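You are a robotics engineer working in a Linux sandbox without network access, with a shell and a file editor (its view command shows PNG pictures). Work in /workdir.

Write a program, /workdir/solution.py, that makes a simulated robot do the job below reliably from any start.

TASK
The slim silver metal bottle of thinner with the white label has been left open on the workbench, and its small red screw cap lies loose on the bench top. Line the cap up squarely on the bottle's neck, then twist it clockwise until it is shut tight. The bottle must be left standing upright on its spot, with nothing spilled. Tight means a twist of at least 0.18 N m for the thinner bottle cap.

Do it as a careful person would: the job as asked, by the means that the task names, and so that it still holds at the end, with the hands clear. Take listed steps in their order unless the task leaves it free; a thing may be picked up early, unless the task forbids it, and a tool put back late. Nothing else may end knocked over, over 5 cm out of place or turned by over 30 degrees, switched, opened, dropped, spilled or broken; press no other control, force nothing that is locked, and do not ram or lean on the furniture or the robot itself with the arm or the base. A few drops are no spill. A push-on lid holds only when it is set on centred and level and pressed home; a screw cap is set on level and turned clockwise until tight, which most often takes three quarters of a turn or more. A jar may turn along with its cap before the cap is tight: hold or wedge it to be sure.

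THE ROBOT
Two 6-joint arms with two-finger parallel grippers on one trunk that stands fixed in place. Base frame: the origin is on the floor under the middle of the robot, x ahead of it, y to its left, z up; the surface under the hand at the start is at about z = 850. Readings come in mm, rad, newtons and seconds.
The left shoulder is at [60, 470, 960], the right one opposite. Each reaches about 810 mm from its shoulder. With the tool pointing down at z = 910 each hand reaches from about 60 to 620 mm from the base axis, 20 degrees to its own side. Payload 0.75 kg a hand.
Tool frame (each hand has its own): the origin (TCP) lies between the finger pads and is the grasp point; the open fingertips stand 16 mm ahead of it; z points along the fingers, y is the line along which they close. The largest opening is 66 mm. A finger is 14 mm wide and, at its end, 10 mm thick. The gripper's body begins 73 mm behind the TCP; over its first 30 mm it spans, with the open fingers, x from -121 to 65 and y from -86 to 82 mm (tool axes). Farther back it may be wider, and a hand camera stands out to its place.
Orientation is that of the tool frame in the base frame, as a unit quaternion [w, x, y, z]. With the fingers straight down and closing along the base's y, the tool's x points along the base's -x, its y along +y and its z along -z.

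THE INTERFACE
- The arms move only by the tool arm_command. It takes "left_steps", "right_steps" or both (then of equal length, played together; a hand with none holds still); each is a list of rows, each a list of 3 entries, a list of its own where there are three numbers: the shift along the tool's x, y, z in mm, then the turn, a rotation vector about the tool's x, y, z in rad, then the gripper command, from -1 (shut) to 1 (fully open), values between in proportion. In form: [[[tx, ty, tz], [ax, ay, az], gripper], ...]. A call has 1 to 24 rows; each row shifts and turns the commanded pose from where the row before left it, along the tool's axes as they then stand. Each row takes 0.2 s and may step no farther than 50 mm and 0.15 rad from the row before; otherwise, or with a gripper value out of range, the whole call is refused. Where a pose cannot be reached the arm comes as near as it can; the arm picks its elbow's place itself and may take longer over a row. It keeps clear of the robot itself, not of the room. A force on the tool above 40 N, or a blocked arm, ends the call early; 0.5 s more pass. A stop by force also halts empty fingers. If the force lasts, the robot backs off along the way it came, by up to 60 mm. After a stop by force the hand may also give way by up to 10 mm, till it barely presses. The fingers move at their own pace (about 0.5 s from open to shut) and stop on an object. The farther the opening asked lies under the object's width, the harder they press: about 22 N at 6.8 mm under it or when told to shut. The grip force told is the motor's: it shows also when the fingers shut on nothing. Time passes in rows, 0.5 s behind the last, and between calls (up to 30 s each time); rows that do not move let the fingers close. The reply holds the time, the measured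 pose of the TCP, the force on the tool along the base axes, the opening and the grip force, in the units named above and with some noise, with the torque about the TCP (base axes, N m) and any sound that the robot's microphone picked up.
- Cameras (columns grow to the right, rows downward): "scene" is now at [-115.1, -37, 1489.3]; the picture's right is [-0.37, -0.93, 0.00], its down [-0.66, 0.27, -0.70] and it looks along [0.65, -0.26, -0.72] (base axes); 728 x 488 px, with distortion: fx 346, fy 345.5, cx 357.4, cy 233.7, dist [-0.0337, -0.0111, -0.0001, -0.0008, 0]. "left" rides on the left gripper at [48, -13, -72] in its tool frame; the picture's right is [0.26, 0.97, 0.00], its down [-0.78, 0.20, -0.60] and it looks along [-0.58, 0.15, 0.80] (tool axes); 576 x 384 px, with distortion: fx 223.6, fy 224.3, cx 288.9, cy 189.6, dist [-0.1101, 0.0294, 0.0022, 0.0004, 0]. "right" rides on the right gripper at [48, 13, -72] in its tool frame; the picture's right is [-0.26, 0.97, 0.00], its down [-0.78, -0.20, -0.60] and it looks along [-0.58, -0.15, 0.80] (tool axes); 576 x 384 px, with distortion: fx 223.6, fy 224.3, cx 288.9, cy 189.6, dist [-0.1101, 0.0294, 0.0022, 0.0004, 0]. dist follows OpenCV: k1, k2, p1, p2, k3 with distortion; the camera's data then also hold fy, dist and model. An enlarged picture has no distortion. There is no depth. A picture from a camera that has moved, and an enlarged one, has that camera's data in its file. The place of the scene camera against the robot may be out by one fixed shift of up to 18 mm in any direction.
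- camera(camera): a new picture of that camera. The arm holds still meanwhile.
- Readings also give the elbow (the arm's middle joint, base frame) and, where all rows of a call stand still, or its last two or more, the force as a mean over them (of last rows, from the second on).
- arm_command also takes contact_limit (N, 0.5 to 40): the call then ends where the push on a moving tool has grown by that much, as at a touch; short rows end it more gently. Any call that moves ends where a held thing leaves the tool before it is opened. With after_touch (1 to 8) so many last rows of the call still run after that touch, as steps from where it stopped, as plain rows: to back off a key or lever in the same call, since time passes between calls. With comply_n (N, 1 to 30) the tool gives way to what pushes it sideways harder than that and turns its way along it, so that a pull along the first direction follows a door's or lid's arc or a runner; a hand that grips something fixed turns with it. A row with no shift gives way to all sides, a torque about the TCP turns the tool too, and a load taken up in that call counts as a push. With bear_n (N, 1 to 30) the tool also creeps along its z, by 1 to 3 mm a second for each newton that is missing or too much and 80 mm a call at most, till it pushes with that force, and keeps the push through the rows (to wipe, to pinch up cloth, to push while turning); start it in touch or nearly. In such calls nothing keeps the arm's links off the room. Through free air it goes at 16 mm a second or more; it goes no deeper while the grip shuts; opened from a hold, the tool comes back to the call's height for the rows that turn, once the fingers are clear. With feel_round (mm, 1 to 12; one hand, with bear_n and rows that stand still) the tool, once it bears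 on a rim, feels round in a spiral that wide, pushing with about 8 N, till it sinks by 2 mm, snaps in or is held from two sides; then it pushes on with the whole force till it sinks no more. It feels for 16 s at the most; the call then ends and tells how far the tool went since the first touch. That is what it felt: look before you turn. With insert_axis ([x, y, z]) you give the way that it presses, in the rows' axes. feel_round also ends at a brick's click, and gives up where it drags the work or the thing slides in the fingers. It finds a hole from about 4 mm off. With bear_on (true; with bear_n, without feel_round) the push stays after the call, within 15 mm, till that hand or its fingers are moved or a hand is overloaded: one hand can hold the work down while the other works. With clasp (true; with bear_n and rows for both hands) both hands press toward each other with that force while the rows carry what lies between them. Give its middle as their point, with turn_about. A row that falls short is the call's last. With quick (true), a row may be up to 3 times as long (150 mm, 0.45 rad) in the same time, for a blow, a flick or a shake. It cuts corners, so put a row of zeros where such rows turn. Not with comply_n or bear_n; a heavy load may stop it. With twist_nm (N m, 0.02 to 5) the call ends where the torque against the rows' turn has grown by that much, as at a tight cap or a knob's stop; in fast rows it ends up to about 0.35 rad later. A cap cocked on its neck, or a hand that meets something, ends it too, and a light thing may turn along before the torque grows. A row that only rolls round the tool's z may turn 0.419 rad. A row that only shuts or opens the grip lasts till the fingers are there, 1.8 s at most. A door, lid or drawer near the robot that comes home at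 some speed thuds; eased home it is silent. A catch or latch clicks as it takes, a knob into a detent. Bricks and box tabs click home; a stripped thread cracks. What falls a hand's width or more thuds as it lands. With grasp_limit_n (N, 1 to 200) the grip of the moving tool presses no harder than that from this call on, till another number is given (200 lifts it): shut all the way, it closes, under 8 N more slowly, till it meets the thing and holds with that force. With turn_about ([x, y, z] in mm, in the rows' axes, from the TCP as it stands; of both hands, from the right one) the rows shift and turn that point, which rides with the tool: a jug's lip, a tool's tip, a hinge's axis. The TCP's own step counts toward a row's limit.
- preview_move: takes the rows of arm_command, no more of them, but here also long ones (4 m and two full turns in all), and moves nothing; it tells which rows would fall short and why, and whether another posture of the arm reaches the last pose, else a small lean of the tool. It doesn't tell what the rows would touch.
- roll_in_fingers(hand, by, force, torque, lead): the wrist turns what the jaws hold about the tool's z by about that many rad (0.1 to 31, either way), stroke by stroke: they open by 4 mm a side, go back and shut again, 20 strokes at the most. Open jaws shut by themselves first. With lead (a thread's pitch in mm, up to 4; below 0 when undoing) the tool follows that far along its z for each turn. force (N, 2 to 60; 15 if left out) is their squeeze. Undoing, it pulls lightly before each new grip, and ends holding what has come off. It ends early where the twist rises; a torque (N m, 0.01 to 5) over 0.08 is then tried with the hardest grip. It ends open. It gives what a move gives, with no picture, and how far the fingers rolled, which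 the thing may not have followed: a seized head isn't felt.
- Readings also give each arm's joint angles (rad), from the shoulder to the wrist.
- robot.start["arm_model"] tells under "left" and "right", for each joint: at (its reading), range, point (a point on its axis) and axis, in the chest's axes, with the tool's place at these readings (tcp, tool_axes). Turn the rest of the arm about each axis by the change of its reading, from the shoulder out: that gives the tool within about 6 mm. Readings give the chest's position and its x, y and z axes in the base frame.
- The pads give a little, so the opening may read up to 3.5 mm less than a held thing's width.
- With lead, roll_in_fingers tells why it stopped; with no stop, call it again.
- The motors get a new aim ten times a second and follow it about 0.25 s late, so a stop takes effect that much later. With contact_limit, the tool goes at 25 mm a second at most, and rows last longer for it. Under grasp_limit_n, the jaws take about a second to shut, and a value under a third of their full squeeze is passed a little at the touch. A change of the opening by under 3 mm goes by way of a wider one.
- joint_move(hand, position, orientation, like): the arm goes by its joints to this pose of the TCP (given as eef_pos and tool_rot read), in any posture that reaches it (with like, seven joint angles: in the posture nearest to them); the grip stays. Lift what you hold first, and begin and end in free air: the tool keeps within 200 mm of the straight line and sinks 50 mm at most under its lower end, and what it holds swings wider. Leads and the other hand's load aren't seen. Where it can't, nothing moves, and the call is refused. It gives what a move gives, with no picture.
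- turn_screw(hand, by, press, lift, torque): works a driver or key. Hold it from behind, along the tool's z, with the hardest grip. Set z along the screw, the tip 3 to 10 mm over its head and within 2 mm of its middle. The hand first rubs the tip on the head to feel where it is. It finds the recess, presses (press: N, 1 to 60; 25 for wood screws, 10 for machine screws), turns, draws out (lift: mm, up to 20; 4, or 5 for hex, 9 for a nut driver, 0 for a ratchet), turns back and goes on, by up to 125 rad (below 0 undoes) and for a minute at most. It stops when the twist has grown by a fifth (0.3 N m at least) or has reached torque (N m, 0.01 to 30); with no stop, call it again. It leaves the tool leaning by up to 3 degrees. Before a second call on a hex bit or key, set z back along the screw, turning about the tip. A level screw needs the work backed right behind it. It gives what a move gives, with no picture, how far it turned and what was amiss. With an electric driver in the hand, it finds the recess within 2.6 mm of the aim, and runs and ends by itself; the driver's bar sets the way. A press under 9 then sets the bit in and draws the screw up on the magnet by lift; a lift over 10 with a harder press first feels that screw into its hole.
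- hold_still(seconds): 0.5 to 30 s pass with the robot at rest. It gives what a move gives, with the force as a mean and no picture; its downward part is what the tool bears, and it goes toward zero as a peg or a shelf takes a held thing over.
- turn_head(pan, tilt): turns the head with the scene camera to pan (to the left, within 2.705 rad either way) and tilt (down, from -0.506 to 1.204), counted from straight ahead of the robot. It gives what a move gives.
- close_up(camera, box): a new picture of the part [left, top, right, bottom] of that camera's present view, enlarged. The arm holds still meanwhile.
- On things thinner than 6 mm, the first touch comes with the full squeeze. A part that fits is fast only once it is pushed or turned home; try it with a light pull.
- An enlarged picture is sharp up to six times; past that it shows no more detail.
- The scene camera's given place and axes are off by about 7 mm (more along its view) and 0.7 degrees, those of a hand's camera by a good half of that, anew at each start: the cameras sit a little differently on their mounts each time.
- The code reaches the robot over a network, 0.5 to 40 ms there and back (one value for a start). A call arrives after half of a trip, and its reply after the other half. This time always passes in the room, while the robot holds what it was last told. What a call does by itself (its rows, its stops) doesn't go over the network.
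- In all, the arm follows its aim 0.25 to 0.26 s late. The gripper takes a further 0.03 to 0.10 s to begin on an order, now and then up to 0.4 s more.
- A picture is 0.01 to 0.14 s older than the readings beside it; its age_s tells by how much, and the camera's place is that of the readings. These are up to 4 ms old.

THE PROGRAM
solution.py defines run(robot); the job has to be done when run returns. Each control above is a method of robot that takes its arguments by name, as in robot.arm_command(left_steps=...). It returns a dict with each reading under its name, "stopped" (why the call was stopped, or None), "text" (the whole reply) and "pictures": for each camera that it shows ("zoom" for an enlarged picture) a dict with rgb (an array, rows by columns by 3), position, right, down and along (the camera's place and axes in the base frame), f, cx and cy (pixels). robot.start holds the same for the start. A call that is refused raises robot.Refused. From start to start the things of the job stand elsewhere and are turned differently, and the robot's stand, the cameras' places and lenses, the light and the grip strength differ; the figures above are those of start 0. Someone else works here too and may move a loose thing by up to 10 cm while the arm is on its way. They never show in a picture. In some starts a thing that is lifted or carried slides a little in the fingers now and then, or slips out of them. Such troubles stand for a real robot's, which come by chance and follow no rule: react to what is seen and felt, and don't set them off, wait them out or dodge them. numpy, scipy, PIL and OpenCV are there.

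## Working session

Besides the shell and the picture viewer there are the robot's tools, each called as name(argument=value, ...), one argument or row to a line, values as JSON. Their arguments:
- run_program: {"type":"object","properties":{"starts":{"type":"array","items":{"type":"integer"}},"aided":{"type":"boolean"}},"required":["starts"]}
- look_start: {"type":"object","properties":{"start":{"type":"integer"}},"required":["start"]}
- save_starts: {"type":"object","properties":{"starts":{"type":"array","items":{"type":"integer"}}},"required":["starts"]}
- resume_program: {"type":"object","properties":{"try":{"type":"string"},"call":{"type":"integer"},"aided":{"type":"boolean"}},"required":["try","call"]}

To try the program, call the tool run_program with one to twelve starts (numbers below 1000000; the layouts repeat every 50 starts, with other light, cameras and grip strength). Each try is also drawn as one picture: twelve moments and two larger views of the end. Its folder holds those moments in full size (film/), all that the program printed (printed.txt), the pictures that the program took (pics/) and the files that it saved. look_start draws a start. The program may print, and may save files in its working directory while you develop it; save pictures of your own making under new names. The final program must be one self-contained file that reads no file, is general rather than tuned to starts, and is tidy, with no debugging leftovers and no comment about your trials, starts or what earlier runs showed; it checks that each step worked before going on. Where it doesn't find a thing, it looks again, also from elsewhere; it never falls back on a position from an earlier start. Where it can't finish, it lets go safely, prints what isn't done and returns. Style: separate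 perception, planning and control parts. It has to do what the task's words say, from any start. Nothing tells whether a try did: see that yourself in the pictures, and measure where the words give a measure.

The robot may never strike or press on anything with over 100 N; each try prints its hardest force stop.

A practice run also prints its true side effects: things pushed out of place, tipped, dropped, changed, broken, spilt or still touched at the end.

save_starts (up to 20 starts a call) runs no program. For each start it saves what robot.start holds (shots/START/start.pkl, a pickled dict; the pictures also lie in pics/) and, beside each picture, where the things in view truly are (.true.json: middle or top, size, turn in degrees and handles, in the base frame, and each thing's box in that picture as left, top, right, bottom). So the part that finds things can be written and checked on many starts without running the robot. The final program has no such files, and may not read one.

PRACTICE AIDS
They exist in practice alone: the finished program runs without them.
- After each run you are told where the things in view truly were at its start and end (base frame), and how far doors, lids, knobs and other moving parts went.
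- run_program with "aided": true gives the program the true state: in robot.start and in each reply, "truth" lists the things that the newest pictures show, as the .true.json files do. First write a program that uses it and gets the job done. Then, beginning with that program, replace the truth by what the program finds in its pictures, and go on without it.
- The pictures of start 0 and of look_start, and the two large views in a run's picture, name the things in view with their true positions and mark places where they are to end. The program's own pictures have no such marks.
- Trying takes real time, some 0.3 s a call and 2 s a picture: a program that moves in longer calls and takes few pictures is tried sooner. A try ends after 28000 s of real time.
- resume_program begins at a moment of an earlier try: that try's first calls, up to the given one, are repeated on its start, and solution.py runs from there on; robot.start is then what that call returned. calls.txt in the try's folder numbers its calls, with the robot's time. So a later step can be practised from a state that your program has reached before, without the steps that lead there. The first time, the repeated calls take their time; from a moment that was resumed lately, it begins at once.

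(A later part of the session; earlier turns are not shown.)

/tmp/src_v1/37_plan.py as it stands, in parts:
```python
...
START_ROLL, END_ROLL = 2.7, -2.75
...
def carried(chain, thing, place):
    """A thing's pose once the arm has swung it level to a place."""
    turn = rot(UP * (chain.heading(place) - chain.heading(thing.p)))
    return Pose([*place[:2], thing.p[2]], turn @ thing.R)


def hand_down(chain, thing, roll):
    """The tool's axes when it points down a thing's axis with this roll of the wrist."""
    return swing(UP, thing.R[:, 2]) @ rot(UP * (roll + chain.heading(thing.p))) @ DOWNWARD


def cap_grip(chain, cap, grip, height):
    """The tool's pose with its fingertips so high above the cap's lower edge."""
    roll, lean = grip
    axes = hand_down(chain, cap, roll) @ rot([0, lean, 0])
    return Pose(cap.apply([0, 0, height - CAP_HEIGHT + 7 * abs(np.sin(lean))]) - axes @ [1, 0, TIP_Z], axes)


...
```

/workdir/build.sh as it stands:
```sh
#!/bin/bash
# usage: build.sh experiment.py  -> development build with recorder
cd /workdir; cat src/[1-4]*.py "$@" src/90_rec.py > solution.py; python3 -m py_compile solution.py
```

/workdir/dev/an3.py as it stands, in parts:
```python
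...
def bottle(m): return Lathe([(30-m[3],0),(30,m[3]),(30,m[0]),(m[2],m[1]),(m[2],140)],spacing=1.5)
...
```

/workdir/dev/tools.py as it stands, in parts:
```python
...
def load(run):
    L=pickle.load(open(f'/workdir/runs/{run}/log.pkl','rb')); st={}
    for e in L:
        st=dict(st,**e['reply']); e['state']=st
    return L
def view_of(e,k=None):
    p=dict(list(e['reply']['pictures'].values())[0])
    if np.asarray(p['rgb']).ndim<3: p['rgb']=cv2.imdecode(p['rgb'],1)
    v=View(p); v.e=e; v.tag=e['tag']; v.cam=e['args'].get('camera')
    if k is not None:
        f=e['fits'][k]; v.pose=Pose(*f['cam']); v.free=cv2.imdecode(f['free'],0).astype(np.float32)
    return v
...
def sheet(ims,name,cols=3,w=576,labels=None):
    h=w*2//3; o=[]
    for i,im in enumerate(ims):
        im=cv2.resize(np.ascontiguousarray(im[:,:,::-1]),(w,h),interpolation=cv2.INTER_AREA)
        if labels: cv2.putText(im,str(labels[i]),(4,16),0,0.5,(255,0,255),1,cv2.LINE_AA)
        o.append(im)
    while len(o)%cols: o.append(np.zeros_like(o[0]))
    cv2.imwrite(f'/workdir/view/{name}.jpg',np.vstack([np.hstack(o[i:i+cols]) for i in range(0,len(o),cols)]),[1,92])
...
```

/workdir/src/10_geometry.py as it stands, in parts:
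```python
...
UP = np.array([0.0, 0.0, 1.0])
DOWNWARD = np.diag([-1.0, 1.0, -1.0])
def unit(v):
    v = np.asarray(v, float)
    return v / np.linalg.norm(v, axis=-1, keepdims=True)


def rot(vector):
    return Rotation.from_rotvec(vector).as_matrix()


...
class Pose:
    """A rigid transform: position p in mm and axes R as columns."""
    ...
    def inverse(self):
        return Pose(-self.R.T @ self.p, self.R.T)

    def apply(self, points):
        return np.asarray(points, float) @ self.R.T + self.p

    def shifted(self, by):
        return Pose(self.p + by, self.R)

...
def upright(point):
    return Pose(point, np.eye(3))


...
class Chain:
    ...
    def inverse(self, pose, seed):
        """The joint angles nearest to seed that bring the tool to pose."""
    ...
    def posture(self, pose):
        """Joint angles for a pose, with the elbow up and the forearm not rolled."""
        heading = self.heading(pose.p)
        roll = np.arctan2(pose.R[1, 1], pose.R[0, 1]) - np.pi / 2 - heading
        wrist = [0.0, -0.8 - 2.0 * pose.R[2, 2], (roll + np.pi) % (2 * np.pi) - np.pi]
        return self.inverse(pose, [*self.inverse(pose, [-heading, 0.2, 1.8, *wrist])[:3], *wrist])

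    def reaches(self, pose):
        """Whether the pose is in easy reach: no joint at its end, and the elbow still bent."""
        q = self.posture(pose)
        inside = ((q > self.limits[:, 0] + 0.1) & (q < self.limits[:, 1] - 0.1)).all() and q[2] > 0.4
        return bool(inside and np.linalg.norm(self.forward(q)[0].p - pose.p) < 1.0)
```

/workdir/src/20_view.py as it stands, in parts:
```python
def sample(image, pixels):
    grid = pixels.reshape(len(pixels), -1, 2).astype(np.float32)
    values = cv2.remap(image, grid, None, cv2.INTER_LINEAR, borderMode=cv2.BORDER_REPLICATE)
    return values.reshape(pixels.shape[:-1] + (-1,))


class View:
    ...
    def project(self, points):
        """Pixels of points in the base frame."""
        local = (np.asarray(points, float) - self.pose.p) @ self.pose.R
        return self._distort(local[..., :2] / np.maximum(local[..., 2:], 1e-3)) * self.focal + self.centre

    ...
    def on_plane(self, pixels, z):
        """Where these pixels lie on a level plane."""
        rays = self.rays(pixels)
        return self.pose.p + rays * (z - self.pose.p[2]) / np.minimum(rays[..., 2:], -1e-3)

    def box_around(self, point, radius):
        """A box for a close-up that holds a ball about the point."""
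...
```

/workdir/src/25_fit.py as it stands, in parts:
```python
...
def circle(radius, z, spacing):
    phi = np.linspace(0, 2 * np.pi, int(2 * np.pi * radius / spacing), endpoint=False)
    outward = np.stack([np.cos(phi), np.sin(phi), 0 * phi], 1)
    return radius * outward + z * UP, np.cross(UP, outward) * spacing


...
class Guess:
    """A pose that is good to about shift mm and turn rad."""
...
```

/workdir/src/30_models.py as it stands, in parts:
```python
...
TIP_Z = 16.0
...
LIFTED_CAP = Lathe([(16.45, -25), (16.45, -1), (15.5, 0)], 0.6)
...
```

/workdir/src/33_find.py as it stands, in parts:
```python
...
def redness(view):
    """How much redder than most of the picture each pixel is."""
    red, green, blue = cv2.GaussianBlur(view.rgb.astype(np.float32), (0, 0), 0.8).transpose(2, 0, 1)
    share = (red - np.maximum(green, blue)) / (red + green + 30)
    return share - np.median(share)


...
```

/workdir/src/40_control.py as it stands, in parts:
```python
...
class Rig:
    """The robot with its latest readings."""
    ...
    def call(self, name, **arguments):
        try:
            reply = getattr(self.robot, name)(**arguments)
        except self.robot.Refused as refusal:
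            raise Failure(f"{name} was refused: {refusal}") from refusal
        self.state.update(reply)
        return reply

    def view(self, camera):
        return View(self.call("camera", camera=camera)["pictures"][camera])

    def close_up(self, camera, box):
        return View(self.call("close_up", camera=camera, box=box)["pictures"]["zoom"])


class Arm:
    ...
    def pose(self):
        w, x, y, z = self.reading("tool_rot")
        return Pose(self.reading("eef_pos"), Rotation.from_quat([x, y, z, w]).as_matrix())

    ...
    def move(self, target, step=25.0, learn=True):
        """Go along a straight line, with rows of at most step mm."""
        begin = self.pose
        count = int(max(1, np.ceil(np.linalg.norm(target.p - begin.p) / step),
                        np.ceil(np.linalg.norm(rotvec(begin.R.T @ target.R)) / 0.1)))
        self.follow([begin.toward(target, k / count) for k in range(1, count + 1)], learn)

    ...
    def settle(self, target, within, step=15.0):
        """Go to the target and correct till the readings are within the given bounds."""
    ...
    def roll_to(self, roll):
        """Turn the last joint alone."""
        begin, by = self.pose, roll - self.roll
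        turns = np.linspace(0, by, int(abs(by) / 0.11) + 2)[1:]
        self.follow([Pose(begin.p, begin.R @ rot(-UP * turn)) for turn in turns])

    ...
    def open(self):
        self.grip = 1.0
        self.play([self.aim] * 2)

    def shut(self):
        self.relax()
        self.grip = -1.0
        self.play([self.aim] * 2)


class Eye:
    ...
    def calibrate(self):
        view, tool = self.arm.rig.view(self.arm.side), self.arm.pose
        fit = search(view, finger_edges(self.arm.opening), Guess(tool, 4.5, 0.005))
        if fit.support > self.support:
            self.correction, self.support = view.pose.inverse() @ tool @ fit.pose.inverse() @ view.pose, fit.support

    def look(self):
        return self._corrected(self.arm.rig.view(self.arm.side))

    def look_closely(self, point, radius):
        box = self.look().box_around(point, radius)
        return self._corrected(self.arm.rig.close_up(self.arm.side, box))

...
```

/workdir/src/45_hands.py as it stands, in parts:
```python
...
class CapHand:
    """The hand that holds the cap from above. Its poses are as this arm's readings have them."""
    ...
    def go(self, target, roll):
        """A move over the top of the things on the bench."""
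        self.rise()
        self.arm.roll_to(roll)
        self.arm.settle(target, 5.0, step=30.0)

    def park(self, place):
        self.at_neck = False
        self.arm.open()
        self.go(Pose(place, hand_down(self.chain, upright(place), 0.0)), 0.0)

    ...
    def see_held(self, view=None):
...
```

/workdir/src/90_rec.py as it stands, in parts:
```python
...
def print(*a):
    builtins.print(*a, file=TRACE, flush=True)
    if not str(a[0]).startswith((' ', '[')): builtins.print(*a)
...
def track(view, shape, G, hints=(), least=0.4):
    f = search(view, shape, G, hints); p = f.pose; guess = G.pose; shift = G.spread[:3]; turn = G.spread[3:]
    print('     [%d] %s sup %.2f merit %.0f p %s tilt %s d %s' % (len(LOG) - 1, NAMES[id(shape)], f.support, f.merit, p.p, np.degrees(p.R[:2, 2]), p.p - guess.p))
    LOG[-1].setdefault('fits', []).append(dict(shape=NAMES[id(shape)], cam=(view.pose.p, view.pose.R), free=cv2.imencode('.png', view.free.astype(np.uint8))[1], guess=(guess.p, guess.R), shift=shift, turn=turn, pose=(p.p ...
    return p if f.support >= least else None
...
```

View /workdir/start0/pics/000_scene.png

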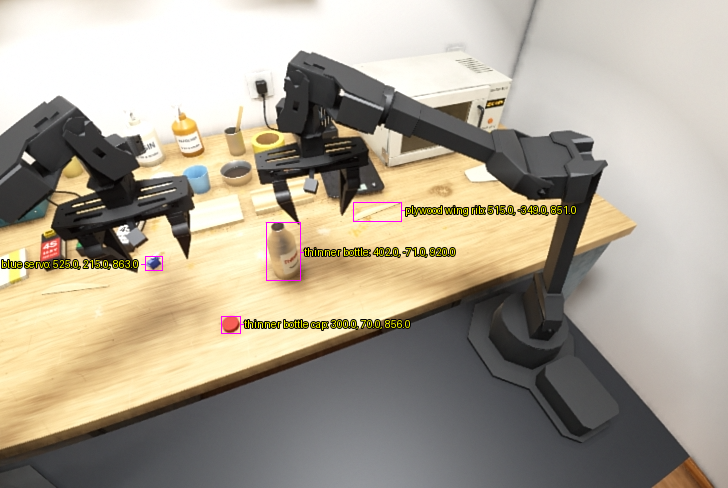

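```bash
cd /workdir; grep -v "stops so far" runs/021_start20/trace.txt | grep -n -A22 "close_bottle/seat" | head -50 | cut -c1-230; echo ------; grep -v "stops so far" runs/021_start16/trace.txt | grep -A40 "close_bottle/seat" | head -70 | cut -c1-260
```

```text
75:[115 t=116] close_bottle/seat
76-     [115] truth thinner bottle cap [379.0, 314.0, 909.0] tilt 2 yaw -63.0
77-     [116] truth thinner bottle cap [380.0, 315.0, 1035.0] tilt 2 yaw -62.0
78-     [118] truth thinner bottle cap [372.0, 169.0, 1040.0] tilt 0 yaw -82.0
79-     [120] LIFTED_CAP sup 0.96 merit 145 p [ 368.5  165.1 1047.7] tilt [0.8 2.1] d [ 0.4  0.  -7. ]
80-     held [ 1.1 -0.4 13. ] [ 0.4 -0.2]
81-     [120] BOTTLE sup 0.64 merit 261 p [366.3 118.8 993. ] tilt [0.2 2.5] d [-14.5  -0.9   1.3]
82-     [121] truth thinner bottle cap [363.0, 149.0, 1024.0] tilt 1 yaw -84.0
83-     [123] LIFTED_CAP sup 0.91 merit 206 p [ 358.9  145.2 1031.1] tilt [0.1 2.7] d [-0.9 -0.2 -0.2]
84-     held [ 1.   0.5 13.2] [-0.3 -0.1]
85-     [123] BOTTLE sup 0.64 merit 367 p [365.2 119.1 991.6] tilt [0.6 2. ] d [-1.1  0.2 -1.4]
86-     [124] truth thinner bottle cap [362.0, 148.0, 1011.0] tilt 0 yaw -84.0
87-     [126] LIFTED_CAP sup 0.89 merit 211 p [ 358.6  144.2 1018. ] tilt [0.4 2.1] d [0.3 0.2 0.1]
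88-     held [ 0.9  0.2 13.1] [-0.4 -0.1]
89-     [126] BOTTLE sup 0.66 merit 416 p [365.6 119.7 991.5] tilt [0.6 1.9] d [ 0.5  0.6 -0.1]
90-     [127] note: heard: thud | stopped in row 1 (left hand): the held thing left the tool; the commanded pose is now the measured one
91-     [127] truth thinner bottle cap [399.0, 363.0, 856.0] tilt 0 yaw 15.0
92-Trying again: the left arm fell short: stopped in row 1 (left hand): the held thing left the tool; the commanded pose is now the measured one.
93-[128 t=128] recover
94-[129 t=128] recover/park
95-[135 t=140] close_bottle
96-[135 t=140] close_bottle/hold_bottle
97-[136 t=140] close_bottle/fetch_cap
------
[83 t=86] close_bottle/seat
     [83] truth thinner bottle cap [382.0, 312.0, 908.0] tilt 1 yaw -63.0
     [84] truth thinner bottle cap [385.0, 312.0, 1043.0] tilt 1 yaw -61.0
     [86] truth thinner bottle cap [375.0, 162.0, 1048.0] tilt 1 yaw -81.0
     [88] LIFTED_CAP sup 0.96 merit 151 p [ 371.6  165.7 1054.7] tilt [4.6 1.9] d [-0.2 -0.2 -1.2]
     held [0.5 0.4 6.3] [ 0.7 -0.1]
     [88] BOTTLE sup 0.54 merit 203 p [367.8 126.5 993. ] tilt [5.1 2.6] d [-12.1   6.3   0.4]
     [89] truth thinner bottle cap [368.0, 148.0, 1025.0] tilt 1 yaw -82.0
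     [91] LIFTED_CAP sup 0.94 merit 208 p [ 364.6  153.2 1032.3] tilt [4.9 2.4] d [0.1 0.5 0.5]
     held [0.1 0.3 5.7] [ 0.3 -0. ]
     [91] BOTTLE sup 0.61 merit 342 p [370.  127.8 992. ] tilt [5.5 2.4] d [ 2.3  1.4 -1. ]
     [92] truth thinner bottle cap [367.0, 148.0, 1011.0] tilt 0 yaw -82.0
     [95] LIFTED_CAP sup 0.92 merit 208 p [ 365.3  153.6 1017.8] tilt [5.6 2.5] d [-0.1  0.1 -0.5]
     held [-0.1  0.3  6.3] [0.1 0. ]
     [95] BOTTLE sup 0.66 merit 402 p [371.4 128.4 992.4] tilt [5.5 2.4] d [1.3 0.6 0.4]
     [96] truth thinner bottle cap [378.0, 124.0, 1008.0] tilt 1 yaw -82.0
     [99] LIFTED_CAP sup 0.88 merit 262 p [ 373.5  129.1 1014.2] tilt [6.4 2.1] d [ 0.2 -0.4  0.8]
     held [0.4 0.3 5.5] [ 0.3 -0.6]
     [100] truth thinner bottle cap [376.0, 125.0, 999.0] tilt 0 yaw -82.0
Trying again: the left arm fell short: stopped in row 2 (right hand): the force on the tool passed its limit at 40 N (the readings are from after the stop); the commanded pose is now the measured one.
[101 t=102] recover
[102 t=102] recover/park
[108 t=114] close_bottle
[108 t=114] close_bottle/hold_bottle
[109 t=114] close_bottle/fetch_cap
     [111] find LYING_CAP [507.  156.2 871.6] sup 0.61
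[112 t=114] close_bottle/fetch_cap/carry
     [112] truth thinner bottle [376.0, 125.0, 925.0] tilt 1 yaw -140.0
     [112] truth thinner bottle cap [377.0, 126.0, 1004.0] tilt 1 yaw -82.0
     [113] BOTTLE sup 0.56 merit 274 p [379.9 121.  996.7] tilt [ 2.5 -1.1] d [-0.3 -0.5  0.7]
     [114] truth thinner bottle [376.0, 85.0, 935.0] tilt 0 yaw -141.0
     [114] truth thinner bottle cap [376.0, 85.0, 1014.0] tilt 0 yaw -83.0
     [115] BOTTLE sup 0.58 merit 285 p [ 379.3   79.8 1007. ] tilt [ 2.2 -1.7] d [-0.2 -0.5  0.5]
     [116] truth thinner bottle [377.0, 47.0, 939.0] tilt 1 yaw -147.0
     [116] truth thinner bottle cap [378.0, 48.0, 1018.0] tilt 1 yaw -89.0
     [117] BOTTLE sup 0.59 merit 259 p [ 380.7   42.2 1011. ] tilt [ 2.4 -1.1] d [1.5 2.2 0.4]
[118 t=121] close_bottle/fetch_cap/carry/set_down
     [118] truth thinner bottle [378.0, 47.0, 923.0] tilt 1 yaw -147.0
     [118] truth thinner bottle cap [378.0, 48.0, 1003.0] tilt 1 yaw -89.0
     [119] truth thinner bottle [379.0, 47.0, 920.0] tilt 1 yaw -147.0
     [119] truth thinner bottle cap [380.0, 47.0, 1000.0] tilt 1 yaw -89.0
```

```bash
cd /workdir; grep -h "left the tool\|slid\|slipped" runs/01[89]*/trace.txt runs/01[89]*/printed.txt runs/021*/trace.txt 2>/dev/null | cut -c1-150 | sort | uniq -c; for d in runs/021_*; do echo $d; grep "held \[" $d/trace.txt | awk '{printf "%s ", $0}' | sed 's/     held//g' | cut -c1-330; echo; done
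```

```text
      1      [127] note: heard: thud | stopped in row 1 (left hand): the held thing left the tool; the commanded pose is now the measured one
      1      [87] note: heard: thud | stopped in row 6 (left hand): the held thing left the tool; the commanded pose is now the measured one
      1      [88] note: stopped in row 1 (left hand): the held thing left the tool; the commanded pose is now the measured one
      9 Setting the bottle down: it has slid in the fingers.
      2 Trying again: the left arm fell short: stopped in row 1 (left hand): the held thing left the tool; the commanded pose is now the measured one.
      1 Trying again: the left arm fell short: stopped in row 6 (left hand): the held thing left the tool; the commanded pose is now the measured one.
runs/021_start10
 [ 1.1 -0.2  4.7] [0.7 0.5]  [ 1.1 -0.2  4.8] [1.1 0.1]  [ 1.  -0.3  4.4] [1.2 0.1]  [ 1.2 -0.2  4.8] [1.3 0.5]  [ 1.  -0.   4.7] [1.2 0.8]  [ 0.8 -0.1  4.6] [0.7 0.7]  [0.8 0.1 4.5] [0.4 0.4]  [ 1.3 -0.2  4.2] [0.8 1. ] 

runs/021_start13
 [0.1 0.7 7.7] [ 0.1 -0.1]  [-0.7  0.7  7.9] [ 0.2 -0.2]  [-0.6  0.6  8. ] [ 0.  -0.1]  [-0.1  0.8  8.2] [-0.1  0.4]  [-0.4  0.8  8.2] [0.  0.2]  [-0.7  0.6  7.6] [0.1 0.1]  [-0.8  0.6  8.2] [-0.4 -0.1]  [-1.1  0.4  7.5] [0.1 0.1] 

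runs/021_start14
 [0.2 1.4 4.3] [-0.9  0.9]  [-0.7  1.   4.7] [-0.9  1. ]  [-0.3  1.5  4.5] [-1.  1.]  [0.4 1.8 4.9] [-0.5  1.1]  [-0.3  1.7  4.7] [-0.8  1.1]  [-0.1  1.6  4.7] [-1.1  1. ]  [-0.6  1.6  4.6] [-2.   0.9]  [-1.2  1.1  4.3] [-2.4  0.4] 

runs/021_start15
 [0.5 0.6 4.2] [-0.1  0.2]  [0.2 0.8 4.7] [-0.2  0.6]  [0.1 0.9 4.6] [-0.4  0.7]  [0.7 0.9 4.8] [-0.3  0.9]  [0.2 0.7 5.1] [-0.5  0.6]  [0.  0.6 5.1] [-0.6  0.7]  [0.4 0.7 4.7] [-0.6  0.2]  [0.  0.6 4.3] [-1.   0.5] 

runs/021_start16
 [-0.   0.4  4.9] [-0.1 -0. ]  [-0.1 -0.1  5.1] [ 0.8 -0.5]  [0.4 0.3 5.1] [ 0.6 -0.3]  [0.5 0.4 6.3] [ 0.7 -0.1]  [0.1 0.3 5.7] [ 0.3 -0. ]  [-0.1  0.3  6.3] [0.1 0. ]  [0.4 0.3 5.5] [ 0.3 -0.6] 

runs/021_start17
 [0.7 0.9 4.3] [0.3 0.1]  [0.5 0.4 4.1] [ 0.9 -0.2]  [0.8 0.9 4.3] [ 1.3 -0.3] 

runs/021_start18
 [ 0.5 -0.4  5.1] [ 0.3 -0.2]  [ 0.9 -0.4  5. ] [ 0.2 -0.1]  [ 1.3 -0.4  5. ] [ 0.2 -0. ]  [ 1.  -0.2  5.2] [0.1 0.1]  [ 1.3 -0.4  5.1] [ 0.1 -0.1]  [ 0.9 -0.1  5.2] [ 0.1 -0. ]  [ 1.2 -0.4  5.1] [ 0.4 -0.4]  [1.5 0.1 5. ] [ 0.9 -0.4] 

runs/021_start19
 [1.2 0.3 4.2] [ 0.3 -0.2]  [0.8 0.4 4.6] [0.2 0. ]  [0.7 0.8 4.5] [ 0. -0.]  [1.1 0.8 4.8] [0.4 0.4]  [0.8 0.7 4.7] [0.6 0.4]  [0.6 0.5 4.8] [0.1 0.3]  [0.1 1.1 4.3] [-0.8  0. ]  [0.2 1.1 4.1] [-1.5 -0.1] 

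runs/021_start20
 [1.6 0.1 6. ] [0.5 0.4]  [ 0.8 -0.1  6.3] [0.4 0.3]  [1.2 0.1 6.1] [0.4 0.4]  [ 1.1 -0.4 13. ] [ 0.4 -0.2]  [ 1.   0.5 13.2] [-0.3 -0.1]  [ 0.9  0.2 13.1] [-0.4 -0.1] 

runs/021_start21
 [ 1.1 -0.3  3.8] [0.  0.2]  [ 1.4 -0.2  4.1] [0.2 0.3]  [ 1.3 -0.3  4.1] [0.2 0.3]  [ 1.2 -0.1  4.4] [-0.   0.5]  [ 1.  -0.2  4.1] [-0.3  0.4]  [ 0.7 -0.1  4.6] [-0.5  0.4]  [ 1.7 -0.3  4.1] [ 0.3 -0.1]  [1.1 0.5 3.5] [-0.1  0.4] 

runs/021_start36
 [ 0.8 -0.6  4.3] [-0.6  0.5]  [ 0.3 -0.6  4.3] [-0.9  1. ]  [ 0.6 -0.6  4.8] [-1.1  1.1]  [ 0.8 -0.1  5.1] [-1.1  1.2]  [0.4 0.4 4.9] [-1.2  1.1]  [ 0.  -0.1  5.2] [-1.5  1.1]  [ 0.2 -0.3  4.8] [-1.7  0.4]  [ 0.5 -0.7  4.4] [-2.7  0.9] 

runs/021_start9
 [ 1.8 -0.4  4. ] [ 0.5 -0.4]  [ 1.7 -0.3  4.8] [ 1.6 -0.7]  [ 2.4 -0.   4.4] [ 2.4 -0.6]  [2.5 0.1 5. ] [2.2 0.2]  [1.8 0.3 5.1] [1.5 0.2]  [ 1.1 -0.5  5.8] [0.5 0.3]  [ 0.8 -0.2  5.3] [-0.4 -0.4]  [0.9 0.8 5. ] [-0.1  0.2] 
```

```bash
cd /workdir; ls shots | tr '\n' ' '; python3 - <<'E'
import json,glob,collections,numpy as np
D=collections.defaultdict(list)
for f in glob.glob('shots/*/pics/*scene.true.json')+glob.glob('shots/*/*scene.true.json'):
    j=json.load(open(f))
    for t in (j if isinstance(j,list) else j.get('things',j)):
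        D[t['name']].append(t.get('centre') or t.get('top'))
for k,v in D.items():
    v=np.array(v); print(k,len(v),v.min(0),v.max(0))
E
cat runs/021_start17/printed.txt | tail -30 | cut -c1-400; ls runs/022_start17/pics
```

```text
0 1 10 11 12 13 14 15 16 17 18 19 2 20 21 22 23 24 25 26 27 28 29 3 30 31 32 33 34 35 36 37 38 39 4 40 41 42 43 44 45 46 47 48 49 5 6 7 8 9 thinner bottle 50 [ 286. -163.  920.] [526.  69. 920.]
thinner bottle cap 50 [300.  20. 856.] [400. 120. 856.]
blue servo 44 [525. 165. 863.] [625. 265. 863.]
plywood wing rib 35 [ 515. -399.  851.] [625. 388. 851.]
plywood panel 3 [655.  30. 856.] [655.  80. 856.]
bench scale tare button 6 [ 598. -429.  869.] [ 648. -379.  869.]
spruce block 4 [ 655. -170.  859.] [ 705. -170.  859.]
foam tailplane 6 [ 587. -811.  854.] [ 637. -760.  854.]
blue servo's arm 3 [531. 156. 878.] [631. 256. 878.]
glued foam panel 1 [630. 535. 857.] [630. 535. 857.]
red flight pack 1 [660. 400. 869.] [660. 400. 869.]
bench scale 2 [ 690. -385.  859.] [ 690. -385.  859.]
green flight pack 1 [675. 312. 869.] [675. 312. 869.]
top drawer 1 [413. 575. 711.] [413. 575. 711.]
voltage checker 1 [715. 309. 893.] [715. 309. 893.]
battery box lid 1 [683. 730. 921.] [683. 730. 921.]
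white flight pack 1 [650. 224. 869.] [650. 224. 869.]
Trying again: the left arm fell short: stopped in row 6 (left hand): the held thing left the tool; the commanded pose is now the measured one.
Trying again: the left arm fell short: stopped in row 1 (left hand): the held thing left the tool; the commanded pose is now the measured one.
Trying again: the cap is not where it was expected.
Trying again: the cap is nowhere to be seen.
Trying again: the cap is nowhere to be seen.
Trying again: the cap is nowhere to be seen.
Trying again: the cap is nowhere to be seen.
Trying again: the cap is nowhere to be seen.
Setting the bottle down: it has slid in the fingers.
Not done: the cap is not tight (the cap is nowhere to be seen).
calls 287 sim 281 real 712 cpu 51
111_left.json
111_left.png
113_scene.json
113_scene.png
114_zoom.json
114_zoom.png
118_left.json
118_left.png
119_left.json
119_left.png
121_zoom.json
121_zoom.png
```

View /workdir/runs/022_start17/pics/113_scene.png

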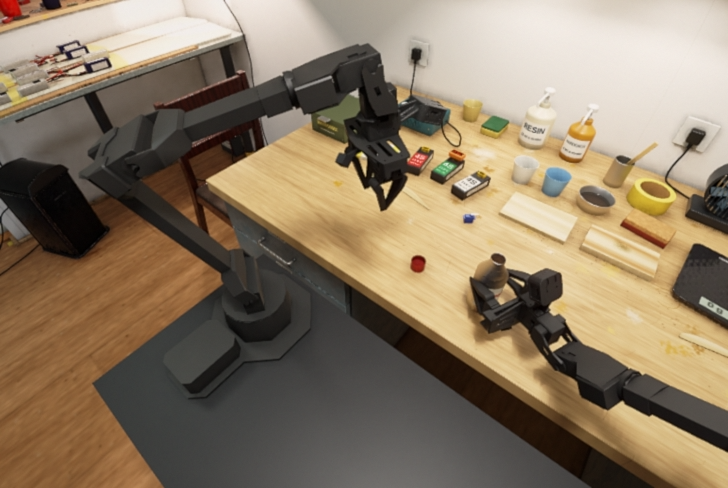

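```bash
cd /workdir; cat runs/022_start17/trace.txt | cut -c1-200 | head; cat > /tmp/a.py <<'E'
exec(open('dev/tools.py').read())
L=load('022_start17'); ims=[]; lab=[]
for i,e in enumerate(L):
    if e['name']=='camera' and e['args']['camera']=='scene':
        v=view_of(e); u=v.project([366,284,860]).astype(int); ims.append(cv2.resize(v.rgb[u[1]-30:u[1]+30,u[0]-45:u[0]+45],None,fx=6,fy=6,interpolation=cv2.INTER_CUBIC)); lab.append('22')
L=load('021_start20'); n=0
for i,e in enumerate(L):
    if i>127 and e['name'] in('camera','close_up') and n<5:
        v=view_of(e); u=v.project([399,363,860]).astype(int)
        if 45<u[0]<v.size[0]-45 and 30<u[1]<v.size[1]-30:
            k=1 if e['args']['camera']=='scene' and e['name']=='camera' else 1
            ims.append(cv2.resize(v.rgb[u[1]-30:u[1]+30,u[0]-45:u[0]+45],None,fx=6,fy=6,interpolation=cv2.INTER_CUBIC)); lab.append('20 %d %s'%(i,e['args']['camera'])); n+=1
sheet(ims,'a',3,400,lab)
E
python3 /tmp/a.py
```

```text
     [1] truth thinner bottle [371.0, 130.0, 920.0] tilt 0 yaw -41.0
     [1] truth thinner bottle cap [366.0, 284.0, 856.0] tilt 180 yaw 14.0
     calibrate left 0.90 [ 1.5  2.7 -0.3] [ 0.6  1.1 -0.6]
range [[-3.05, 3.05], [-1.82, 1.22], [0.03, 3.11], [-3.05, 3.05], [-1.83, 2.2], [-3.05, 3.05]]
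cap at [ 646.1 1090.5  866. ]
     settle left 12 calls, miss [ 76.4 275.4 108.7] within 5.0
CRASH File "solution.py", line 1091, in g | try: return f(self, *a, **k) | ~^^^^^^^^^^^^^^^ | File "solution.py", line 729, in settle | raise Failure(f"the {self.side} arm does not settle") | <run_pat
Traceback (most recent call last):
  File "solution.py", line 1131, in run
    _run(rec)
```

View /workdir/view/a.jpg

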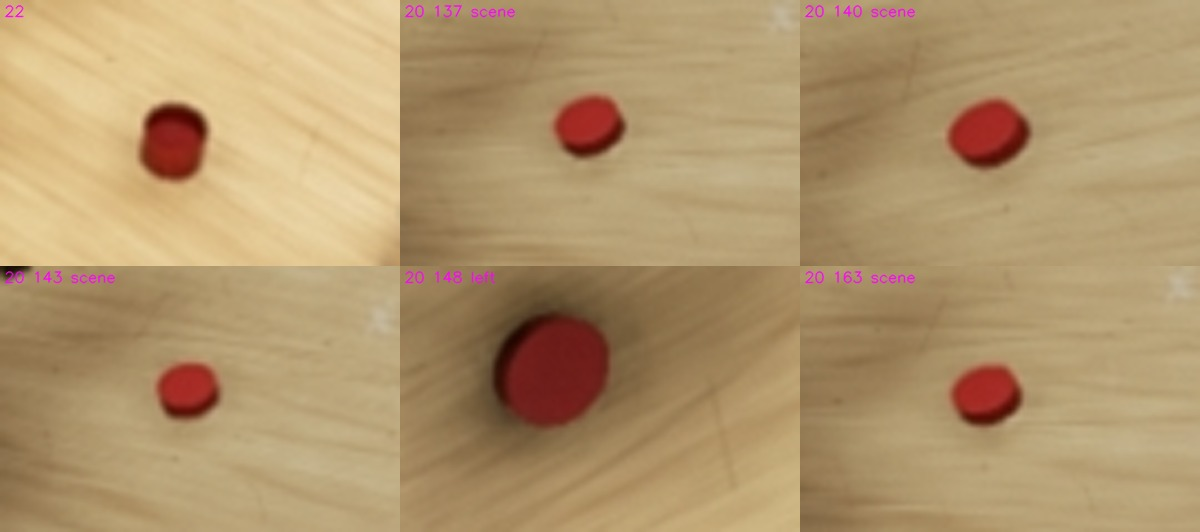

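```bash
cd /workdir; cat > dev/exp9.py <<'E'
class Job:
    pass
for n in 'hold_bottle fetch_cap close_bottle return_bottle check_result recover let_go prepare survey'.split(): setattr(Job,n,lambda s:0)
def blob(v,p,z):
    _,_,st,mid=cv2.connectedComponentsWithStats(((redness(v)>0.12)*v.free).astype(np.uint8))
    q=min((v.on_plane(m,z) for m,a in zip(mid[1:],st[1:,4]) if a>20),key=lambda q:np.linalg.norm(q-p)); print('cap at',q); return q
def run(robot):
    rig=Rig(robot); hand=CapHand(rig.left); hand.eye.calibrate(); arm=hand.arm; ch=hand.chain
    rig.call('turn_head',pan=0.7,tilt=0.8); v=rig.view('scene'); p=blob(v,np.array([366,284,862.]),862)
    rig.close_up('scene',v.box_around(p,40))
    hand.go(cap_grip(ch,upright(p),(START_ROLL,0.2),150),START_ROLL)
    p=blob(hand.eye.look(),p,862)
    cap=Pose(p-12*UP,DOWNWARD)
    cap=track(hand.eye.look_closely(p,35),LIFTED_CAP,Guess(cap,5,0.04),least=0)
    def grip(cap,h,lean=0.55):
        axes=hand_down(ch,Pose(cap.p,cap.R@DOWNWARD),3.0)@rot([0,lean,0])
        return Pose(cap.apply([0,0,-h-7*abs(np.sin(lean))])-axes@[1,0,TIP_Z],axes)
    for h,w,s in ((55,3,8),(32,1.5,3),(9,1.0,2)):
        arm.settle(grip(cap,h),w); cap=track(hand.eye.look_closely(cap.apply([0,0,-12]),25+2*s),LIFTED_CAP,Guess(cap,s,0.04),least=0)
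    arm.settle(grip(cap,1),(0.8,0.8,1.3),step=4.0); hand.held=arm.pose.inverse()@cap; arm.shut()
    bench=Pose(cap.p,cap.R@DOWNWARD)
    arm.move(arm.pose.shifted(40*UP),step=8.0); hand.see_held()
    place=np.array([420.,330,cap.p[2]]); b=carried(ch,bench,place)
    def release(h):
        axes=hand_down(ch,b,0.0)@rot([0,-0.87,0])
        c=Pose([0,0,0],axes)@hand.held
        low=c.apply(np.vstack([circle(16.45,z,2.0)[0] for z in (0,-12)]))@b.R[:,2]
        return Pose(b.apply([0,0,h-low.min()])-(c.apply([0,0,-6])-b.R[:,2]*(c.apply([0,0,-6])@b.R[:,2])),axes)
    print('reach',ch.reaches(release(0)),ch.reaches(release(60)),ch.posture(release(0)))
    arm.settle(Pose(b.apply([0,0,80]),hand_down(ch,b,3.0)),5.0); arm.roll_to(0.0)
    arm.settle(release(40),4.0); hand.see_held()
    rig.view('scene')
    arm.settle(release(10),2.0); arm.settle(release(2),1.5,step=4.0)
    hand.eye.look(); arm.open(); hand.eye.look()
    arm.move(arm.pose.shifted(50*UP),step=8.0); hand.eye.look()
    p=place+16*UP
    for roll in (0.0,1.3,2.6):
        hand.go(cap_grip(ch,upright(p),(roll,0),120),roll)
        p=blob(hand.eye.look(),p,p[2]); hand.eye.look_closely(p,35)
    hand.park(np.array([260.,560,1120]))
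    v=rig.view('scene'); rig.close_up('scene',v.box_around(blob(v,p,866),40))
E
./build.sh dev/exp9.py
```

```text
(no output)
```

resume_program(
  try="021_start17",
  call=93,
  aided=true,
)

```text
start 17: the program ran to its end; ended at 127 s after 29 calls; force stops 0; side effects: thinner bottle was pushed out of place; thinner bottle is still touched; picture: runs/023_start17/film.png
truly, at the start (base frame, mm): thinner bottle middle [450.0, -86.0, 920.0], turned -59.0 degrees; thinner bottle cap middle [350.0, 120.0, 856.0], turned -90.0 degrees; plywood wing rib middle [565.0, -299.0, 851.0], turned -82.0 degrees; blue servo middle [575.0, 265.0, 863.0], turned -55.0 degrees
truly, at the end (base frame, mm): thinner bottle middle [371.0, 130.0, 920.0], turned -40.0 degrees; thinner bottle cap middle [366.0, 284.0, 856.0], turned 14.0 degrees; blue servo middle [575.0, 265.0, 863.0], turned -55.0 degrees; plywood wing rib middle [576.0, 438.0, 851.0], turned -102.0 degrees; plywood panel middle [705.0, 130.0, 856.0], turned -90.0 degrees; white flight pack middle [700.0, 324.0, 869.0], turned -104.0 degrees; green flight pack middle [725.0, 412.0, 869.0], turned -94.0 degrees; spruce block middle [705.0, -70.0, 859.0], turned -90.0 degrees; red flight pack middle [710.0, 500.0, 869.0], turned -81.0 degrees; voltage checker middle [765.0, 409.0, 893.0], turned -94.0 degrees; top drawer middle [463.0, 675.0, 711.0], slid to 0.0 (shut 0.0, open 380.0)
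truly, parts that move: top drawer slides from 0 (shut) to 380 (open) mm: 0 at the start, 0 to 0 on the way, 0 at the end
cap at [350.6 293.1 862. ]
cap at [369.4 301.3 862. ]
CRASH File "solution.py", line 704, in follow | self.play(poses) | ~~~~~~~~~^^^^^^^ | File "solution.py", line 694, in play | raise Failure(f"the {self.side} arm fell short: {reply['stopped'] or 'out of reach'}") | <run_path>.Failure: the left arm fell short: out of reach
calls 30 sim 127 real 76 cpu 3
```

```bash
cd /workdir; cut -c1-300 runs/023_start17/trace.txt | head -40; cat > /tmp/a.py <<'E'
exec(open('dev/tools.py').read())
L=load('023_start17'); ims=[]; lab=[]
for i,e in enumerate(L):
    if e['name']=='close_up':
        v=view_of(e); ims.append(v.rgb); lab.append(i)
sheet(ims,'a',3,480,lab)
E
python3 /tmp/a.py
```

```text
     [1] truth thinner bottle [371.0, 130.0, 920.0] tilt 0 yaw -41.0
     [1] truth thinner bottle cap [366.0, 284.0, 856.0] tilt 180 yaw 14.0
     calibrate left 0.90 [ 1.5  2.7 -0.3] [ 0.6  1.1 -0.5]
cap at [350.6 293.1 862. ]
cap at [369.4 301.3 862. ]
     [10] LIFTED_CAP sup 0.92 merit 374 p [367.8 301.1 841.1] tilt [0.1 1.1] d [-1.5 -0.3 -8.9]
     [13] LIFTED_CAP sup 0.79 merit 258 p [361.8 287.3 837.6] tilt [0.5 4.1] d [ -6.1 -13.7  -3.5]
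     [19] LIFTED_CAP sup 0.85 merit 421 p [364.5 284.6 840.8] tilt [1.2 6.6] d [ 2.7 -2.8  3.2]
     [29] note: left hand out of reach, approached as far as the arm can: row 1 (row 1: joint 6 at its end (1 is at the shoulder); short by 7.0 mm and 0.017 rad)
     settle left 10 calls, miss [ 0.1  0.7 -0.9] within 1.0
CRASH File "solution.py", line 704, in follow | self.play(poses) | ~~~~~~~~~^^^^^^^ | File "solution.py", line 694, in play | raise Failure(f"the {self.side} arm fell short: {reply['stopped'] or 'out of reach'}") | <run_path>.Failure: the left arm fell short: out of reach
Traceback (most recent call last):
  File "solution.py", line 1158, in run
    _run(rec)
    ~~~~^^^^^
  File "solution.py", line 1053, in run
    arm.settle(grip(cap,h),w); cap=track(hand.eye.look_closely(cap.apply([0,0,-12]),25+2*s),LIFTED_CAP,Guess(cap,s,0.04),least=0)
    ~~~~~~~~~~^^^^^^^^^^^^^^^
  File "solution.py", line 1118, in g
    try: return f(self, *a, **k)
                ~^^^^^^^^^^^^^^^
  File "solution.py", line 727, in settle
    self.move(target, step)
    ~~~~~~~~~^^^^^^^^^^^^^^
  File "solution.py", line 715, in move
    self.follow([begin.toward(target, k / count) for k in range(1, count + 1)], learn)
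    ~~~~~~~~~~~^^^^^^^^^^^^^^^^^^^^^^^^^^^^^^^^^^^^^^^^^^^^^^^^^^^^^^^^^^^^^^^^^^^^^^^
  File "solution.py", line 704, in follow
    self.play(poses)
    ~~~~~~~~~^^^^^^^
  File "solution.py", line 694, in play
    raise Failure(f"the {self.side} arm fell short: {reply['stopped'] or 'out of reach'}")
<run_path>.Failure: the left arm fell short: out of reach

calls 30 sim 127 real 76 cpu 3
```

View /workdir/view/a.jpg

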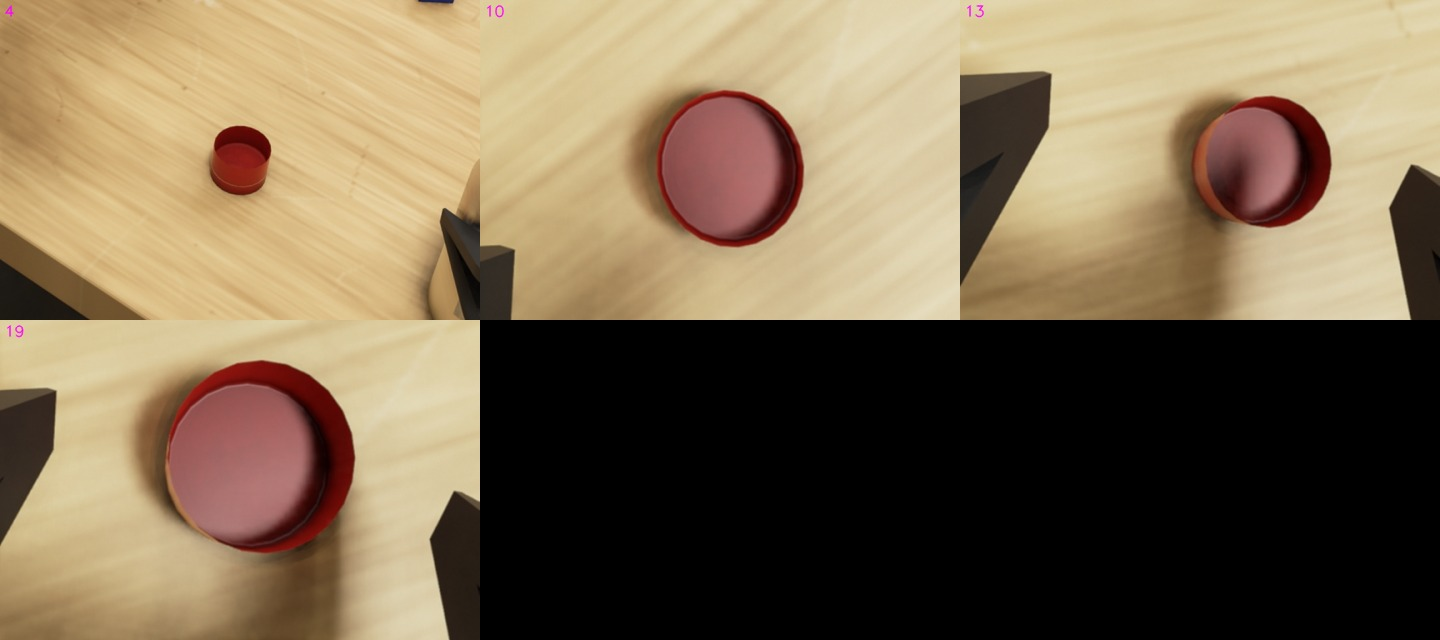

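```bash
cd /workdir; cat > /tmp/a.py <<'E'
exec(open('dev/tools.py').read())
ims=[];lab=[]
import os
def near_side(view,bottle):
    eye=bottle.inverse().apply(view.pose.p)
    pts=np.vstack([circle(16.45,z,2.0)[0] for z in (2,5,8)])
    return bottle.apply(pts[unit(pts[:,:2])@unit(eye[:2])>0.4])
for d in sorted(glob.glob('runs/021_*')):
    L=load(os.path.basename(d)); out={'BOTTLE':[], 'CLOSED_BOTTLE':[]}; n=0
    for i,e in enumerate(L):
        if e['name']=='camera' and e['args']['camera']=='right' and e.get('fits') and e['state']['right_gripper_width']<62:
            f=e['fits'][0]; v=view_of(e,0); b=Pose(*f['pose']); px=v.project(near_side(v,b))
            r=np.mean(sample(redness(v),px)>0.1); out[f['shape']].append(r)
            if f['shape']=='CLOSED_BOTTLE' and n==0 and len(ims)<6:
                n=1; im=v.rgb.copy()
                for u in px: im[int(np.clip(u[1],0,383)),int(np.clip(u[0],0,575))]=(0,255,0)
                ims.append(im); lab.append(d)
    print(d,{k:(len(x),np.round([min(x),max(x)],2).tolist()) for k,x in out.items() if x})
sheet(ims,'a',3,480,lab)
E
python3 /tmp/a.py
```

```text
runs/021_start10 {'BOTTLE': (8, [0.0, 0.0]), 'CLOSED_BOTTLE': (5, [0.63, 0.74])}
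runs/021_start13 {'BOTTLE': (9, [0.0, 0.0]), 'CLOSED_BOTTLE': (4, [0.68, 0.74])}
runs/021_start14 {'BOTTLE': (10, [0.0, 0.0]), 'CLOSED_BOTTLE': (4, [0.67, 0.7])}
runs/021_start15 {'BOTTLE': (9, [0.0, 0.0]), 'CLOSED_BOTTLE': (5, [0.68, 0.74])}
runs/021_start16 {'BOTTLE': (22, [0.0, 0.74])}
runs/021_start17 {'BOTTLE': (17, [0.0, 0.0])}
runs/021_start18 {'BOTTLE': (9, [0.0, 0.0]), 'CLOSED_BOTTLE': (5, [0.72, 0.74])}
runs/021_start19 {'BOTTLE': (6, [0.0, 0.0]), 'CLOSED_BOTTLE': (5, [0.63, 0.74])}
runs/021_start20 {'BOTTLE': (21, [0.0, 0.0])}
runs/021_start21 {'BOTTLE': (7, [0.0, 0.0]), 'CLOSED_BOTTLE': (6, [0.63, 0.74])}
runs/021_start36 {'BOTTLE': (12, [0.0, 0.0]), 'CLOSED_BOTTLE': (4, [0.6, 0.72])}
runs/021_start9 {'BOTTLE': (7, [0.0, 0.0]), 'CLOSED_BOTTLE': (6, [0.65, 0.75])}
```

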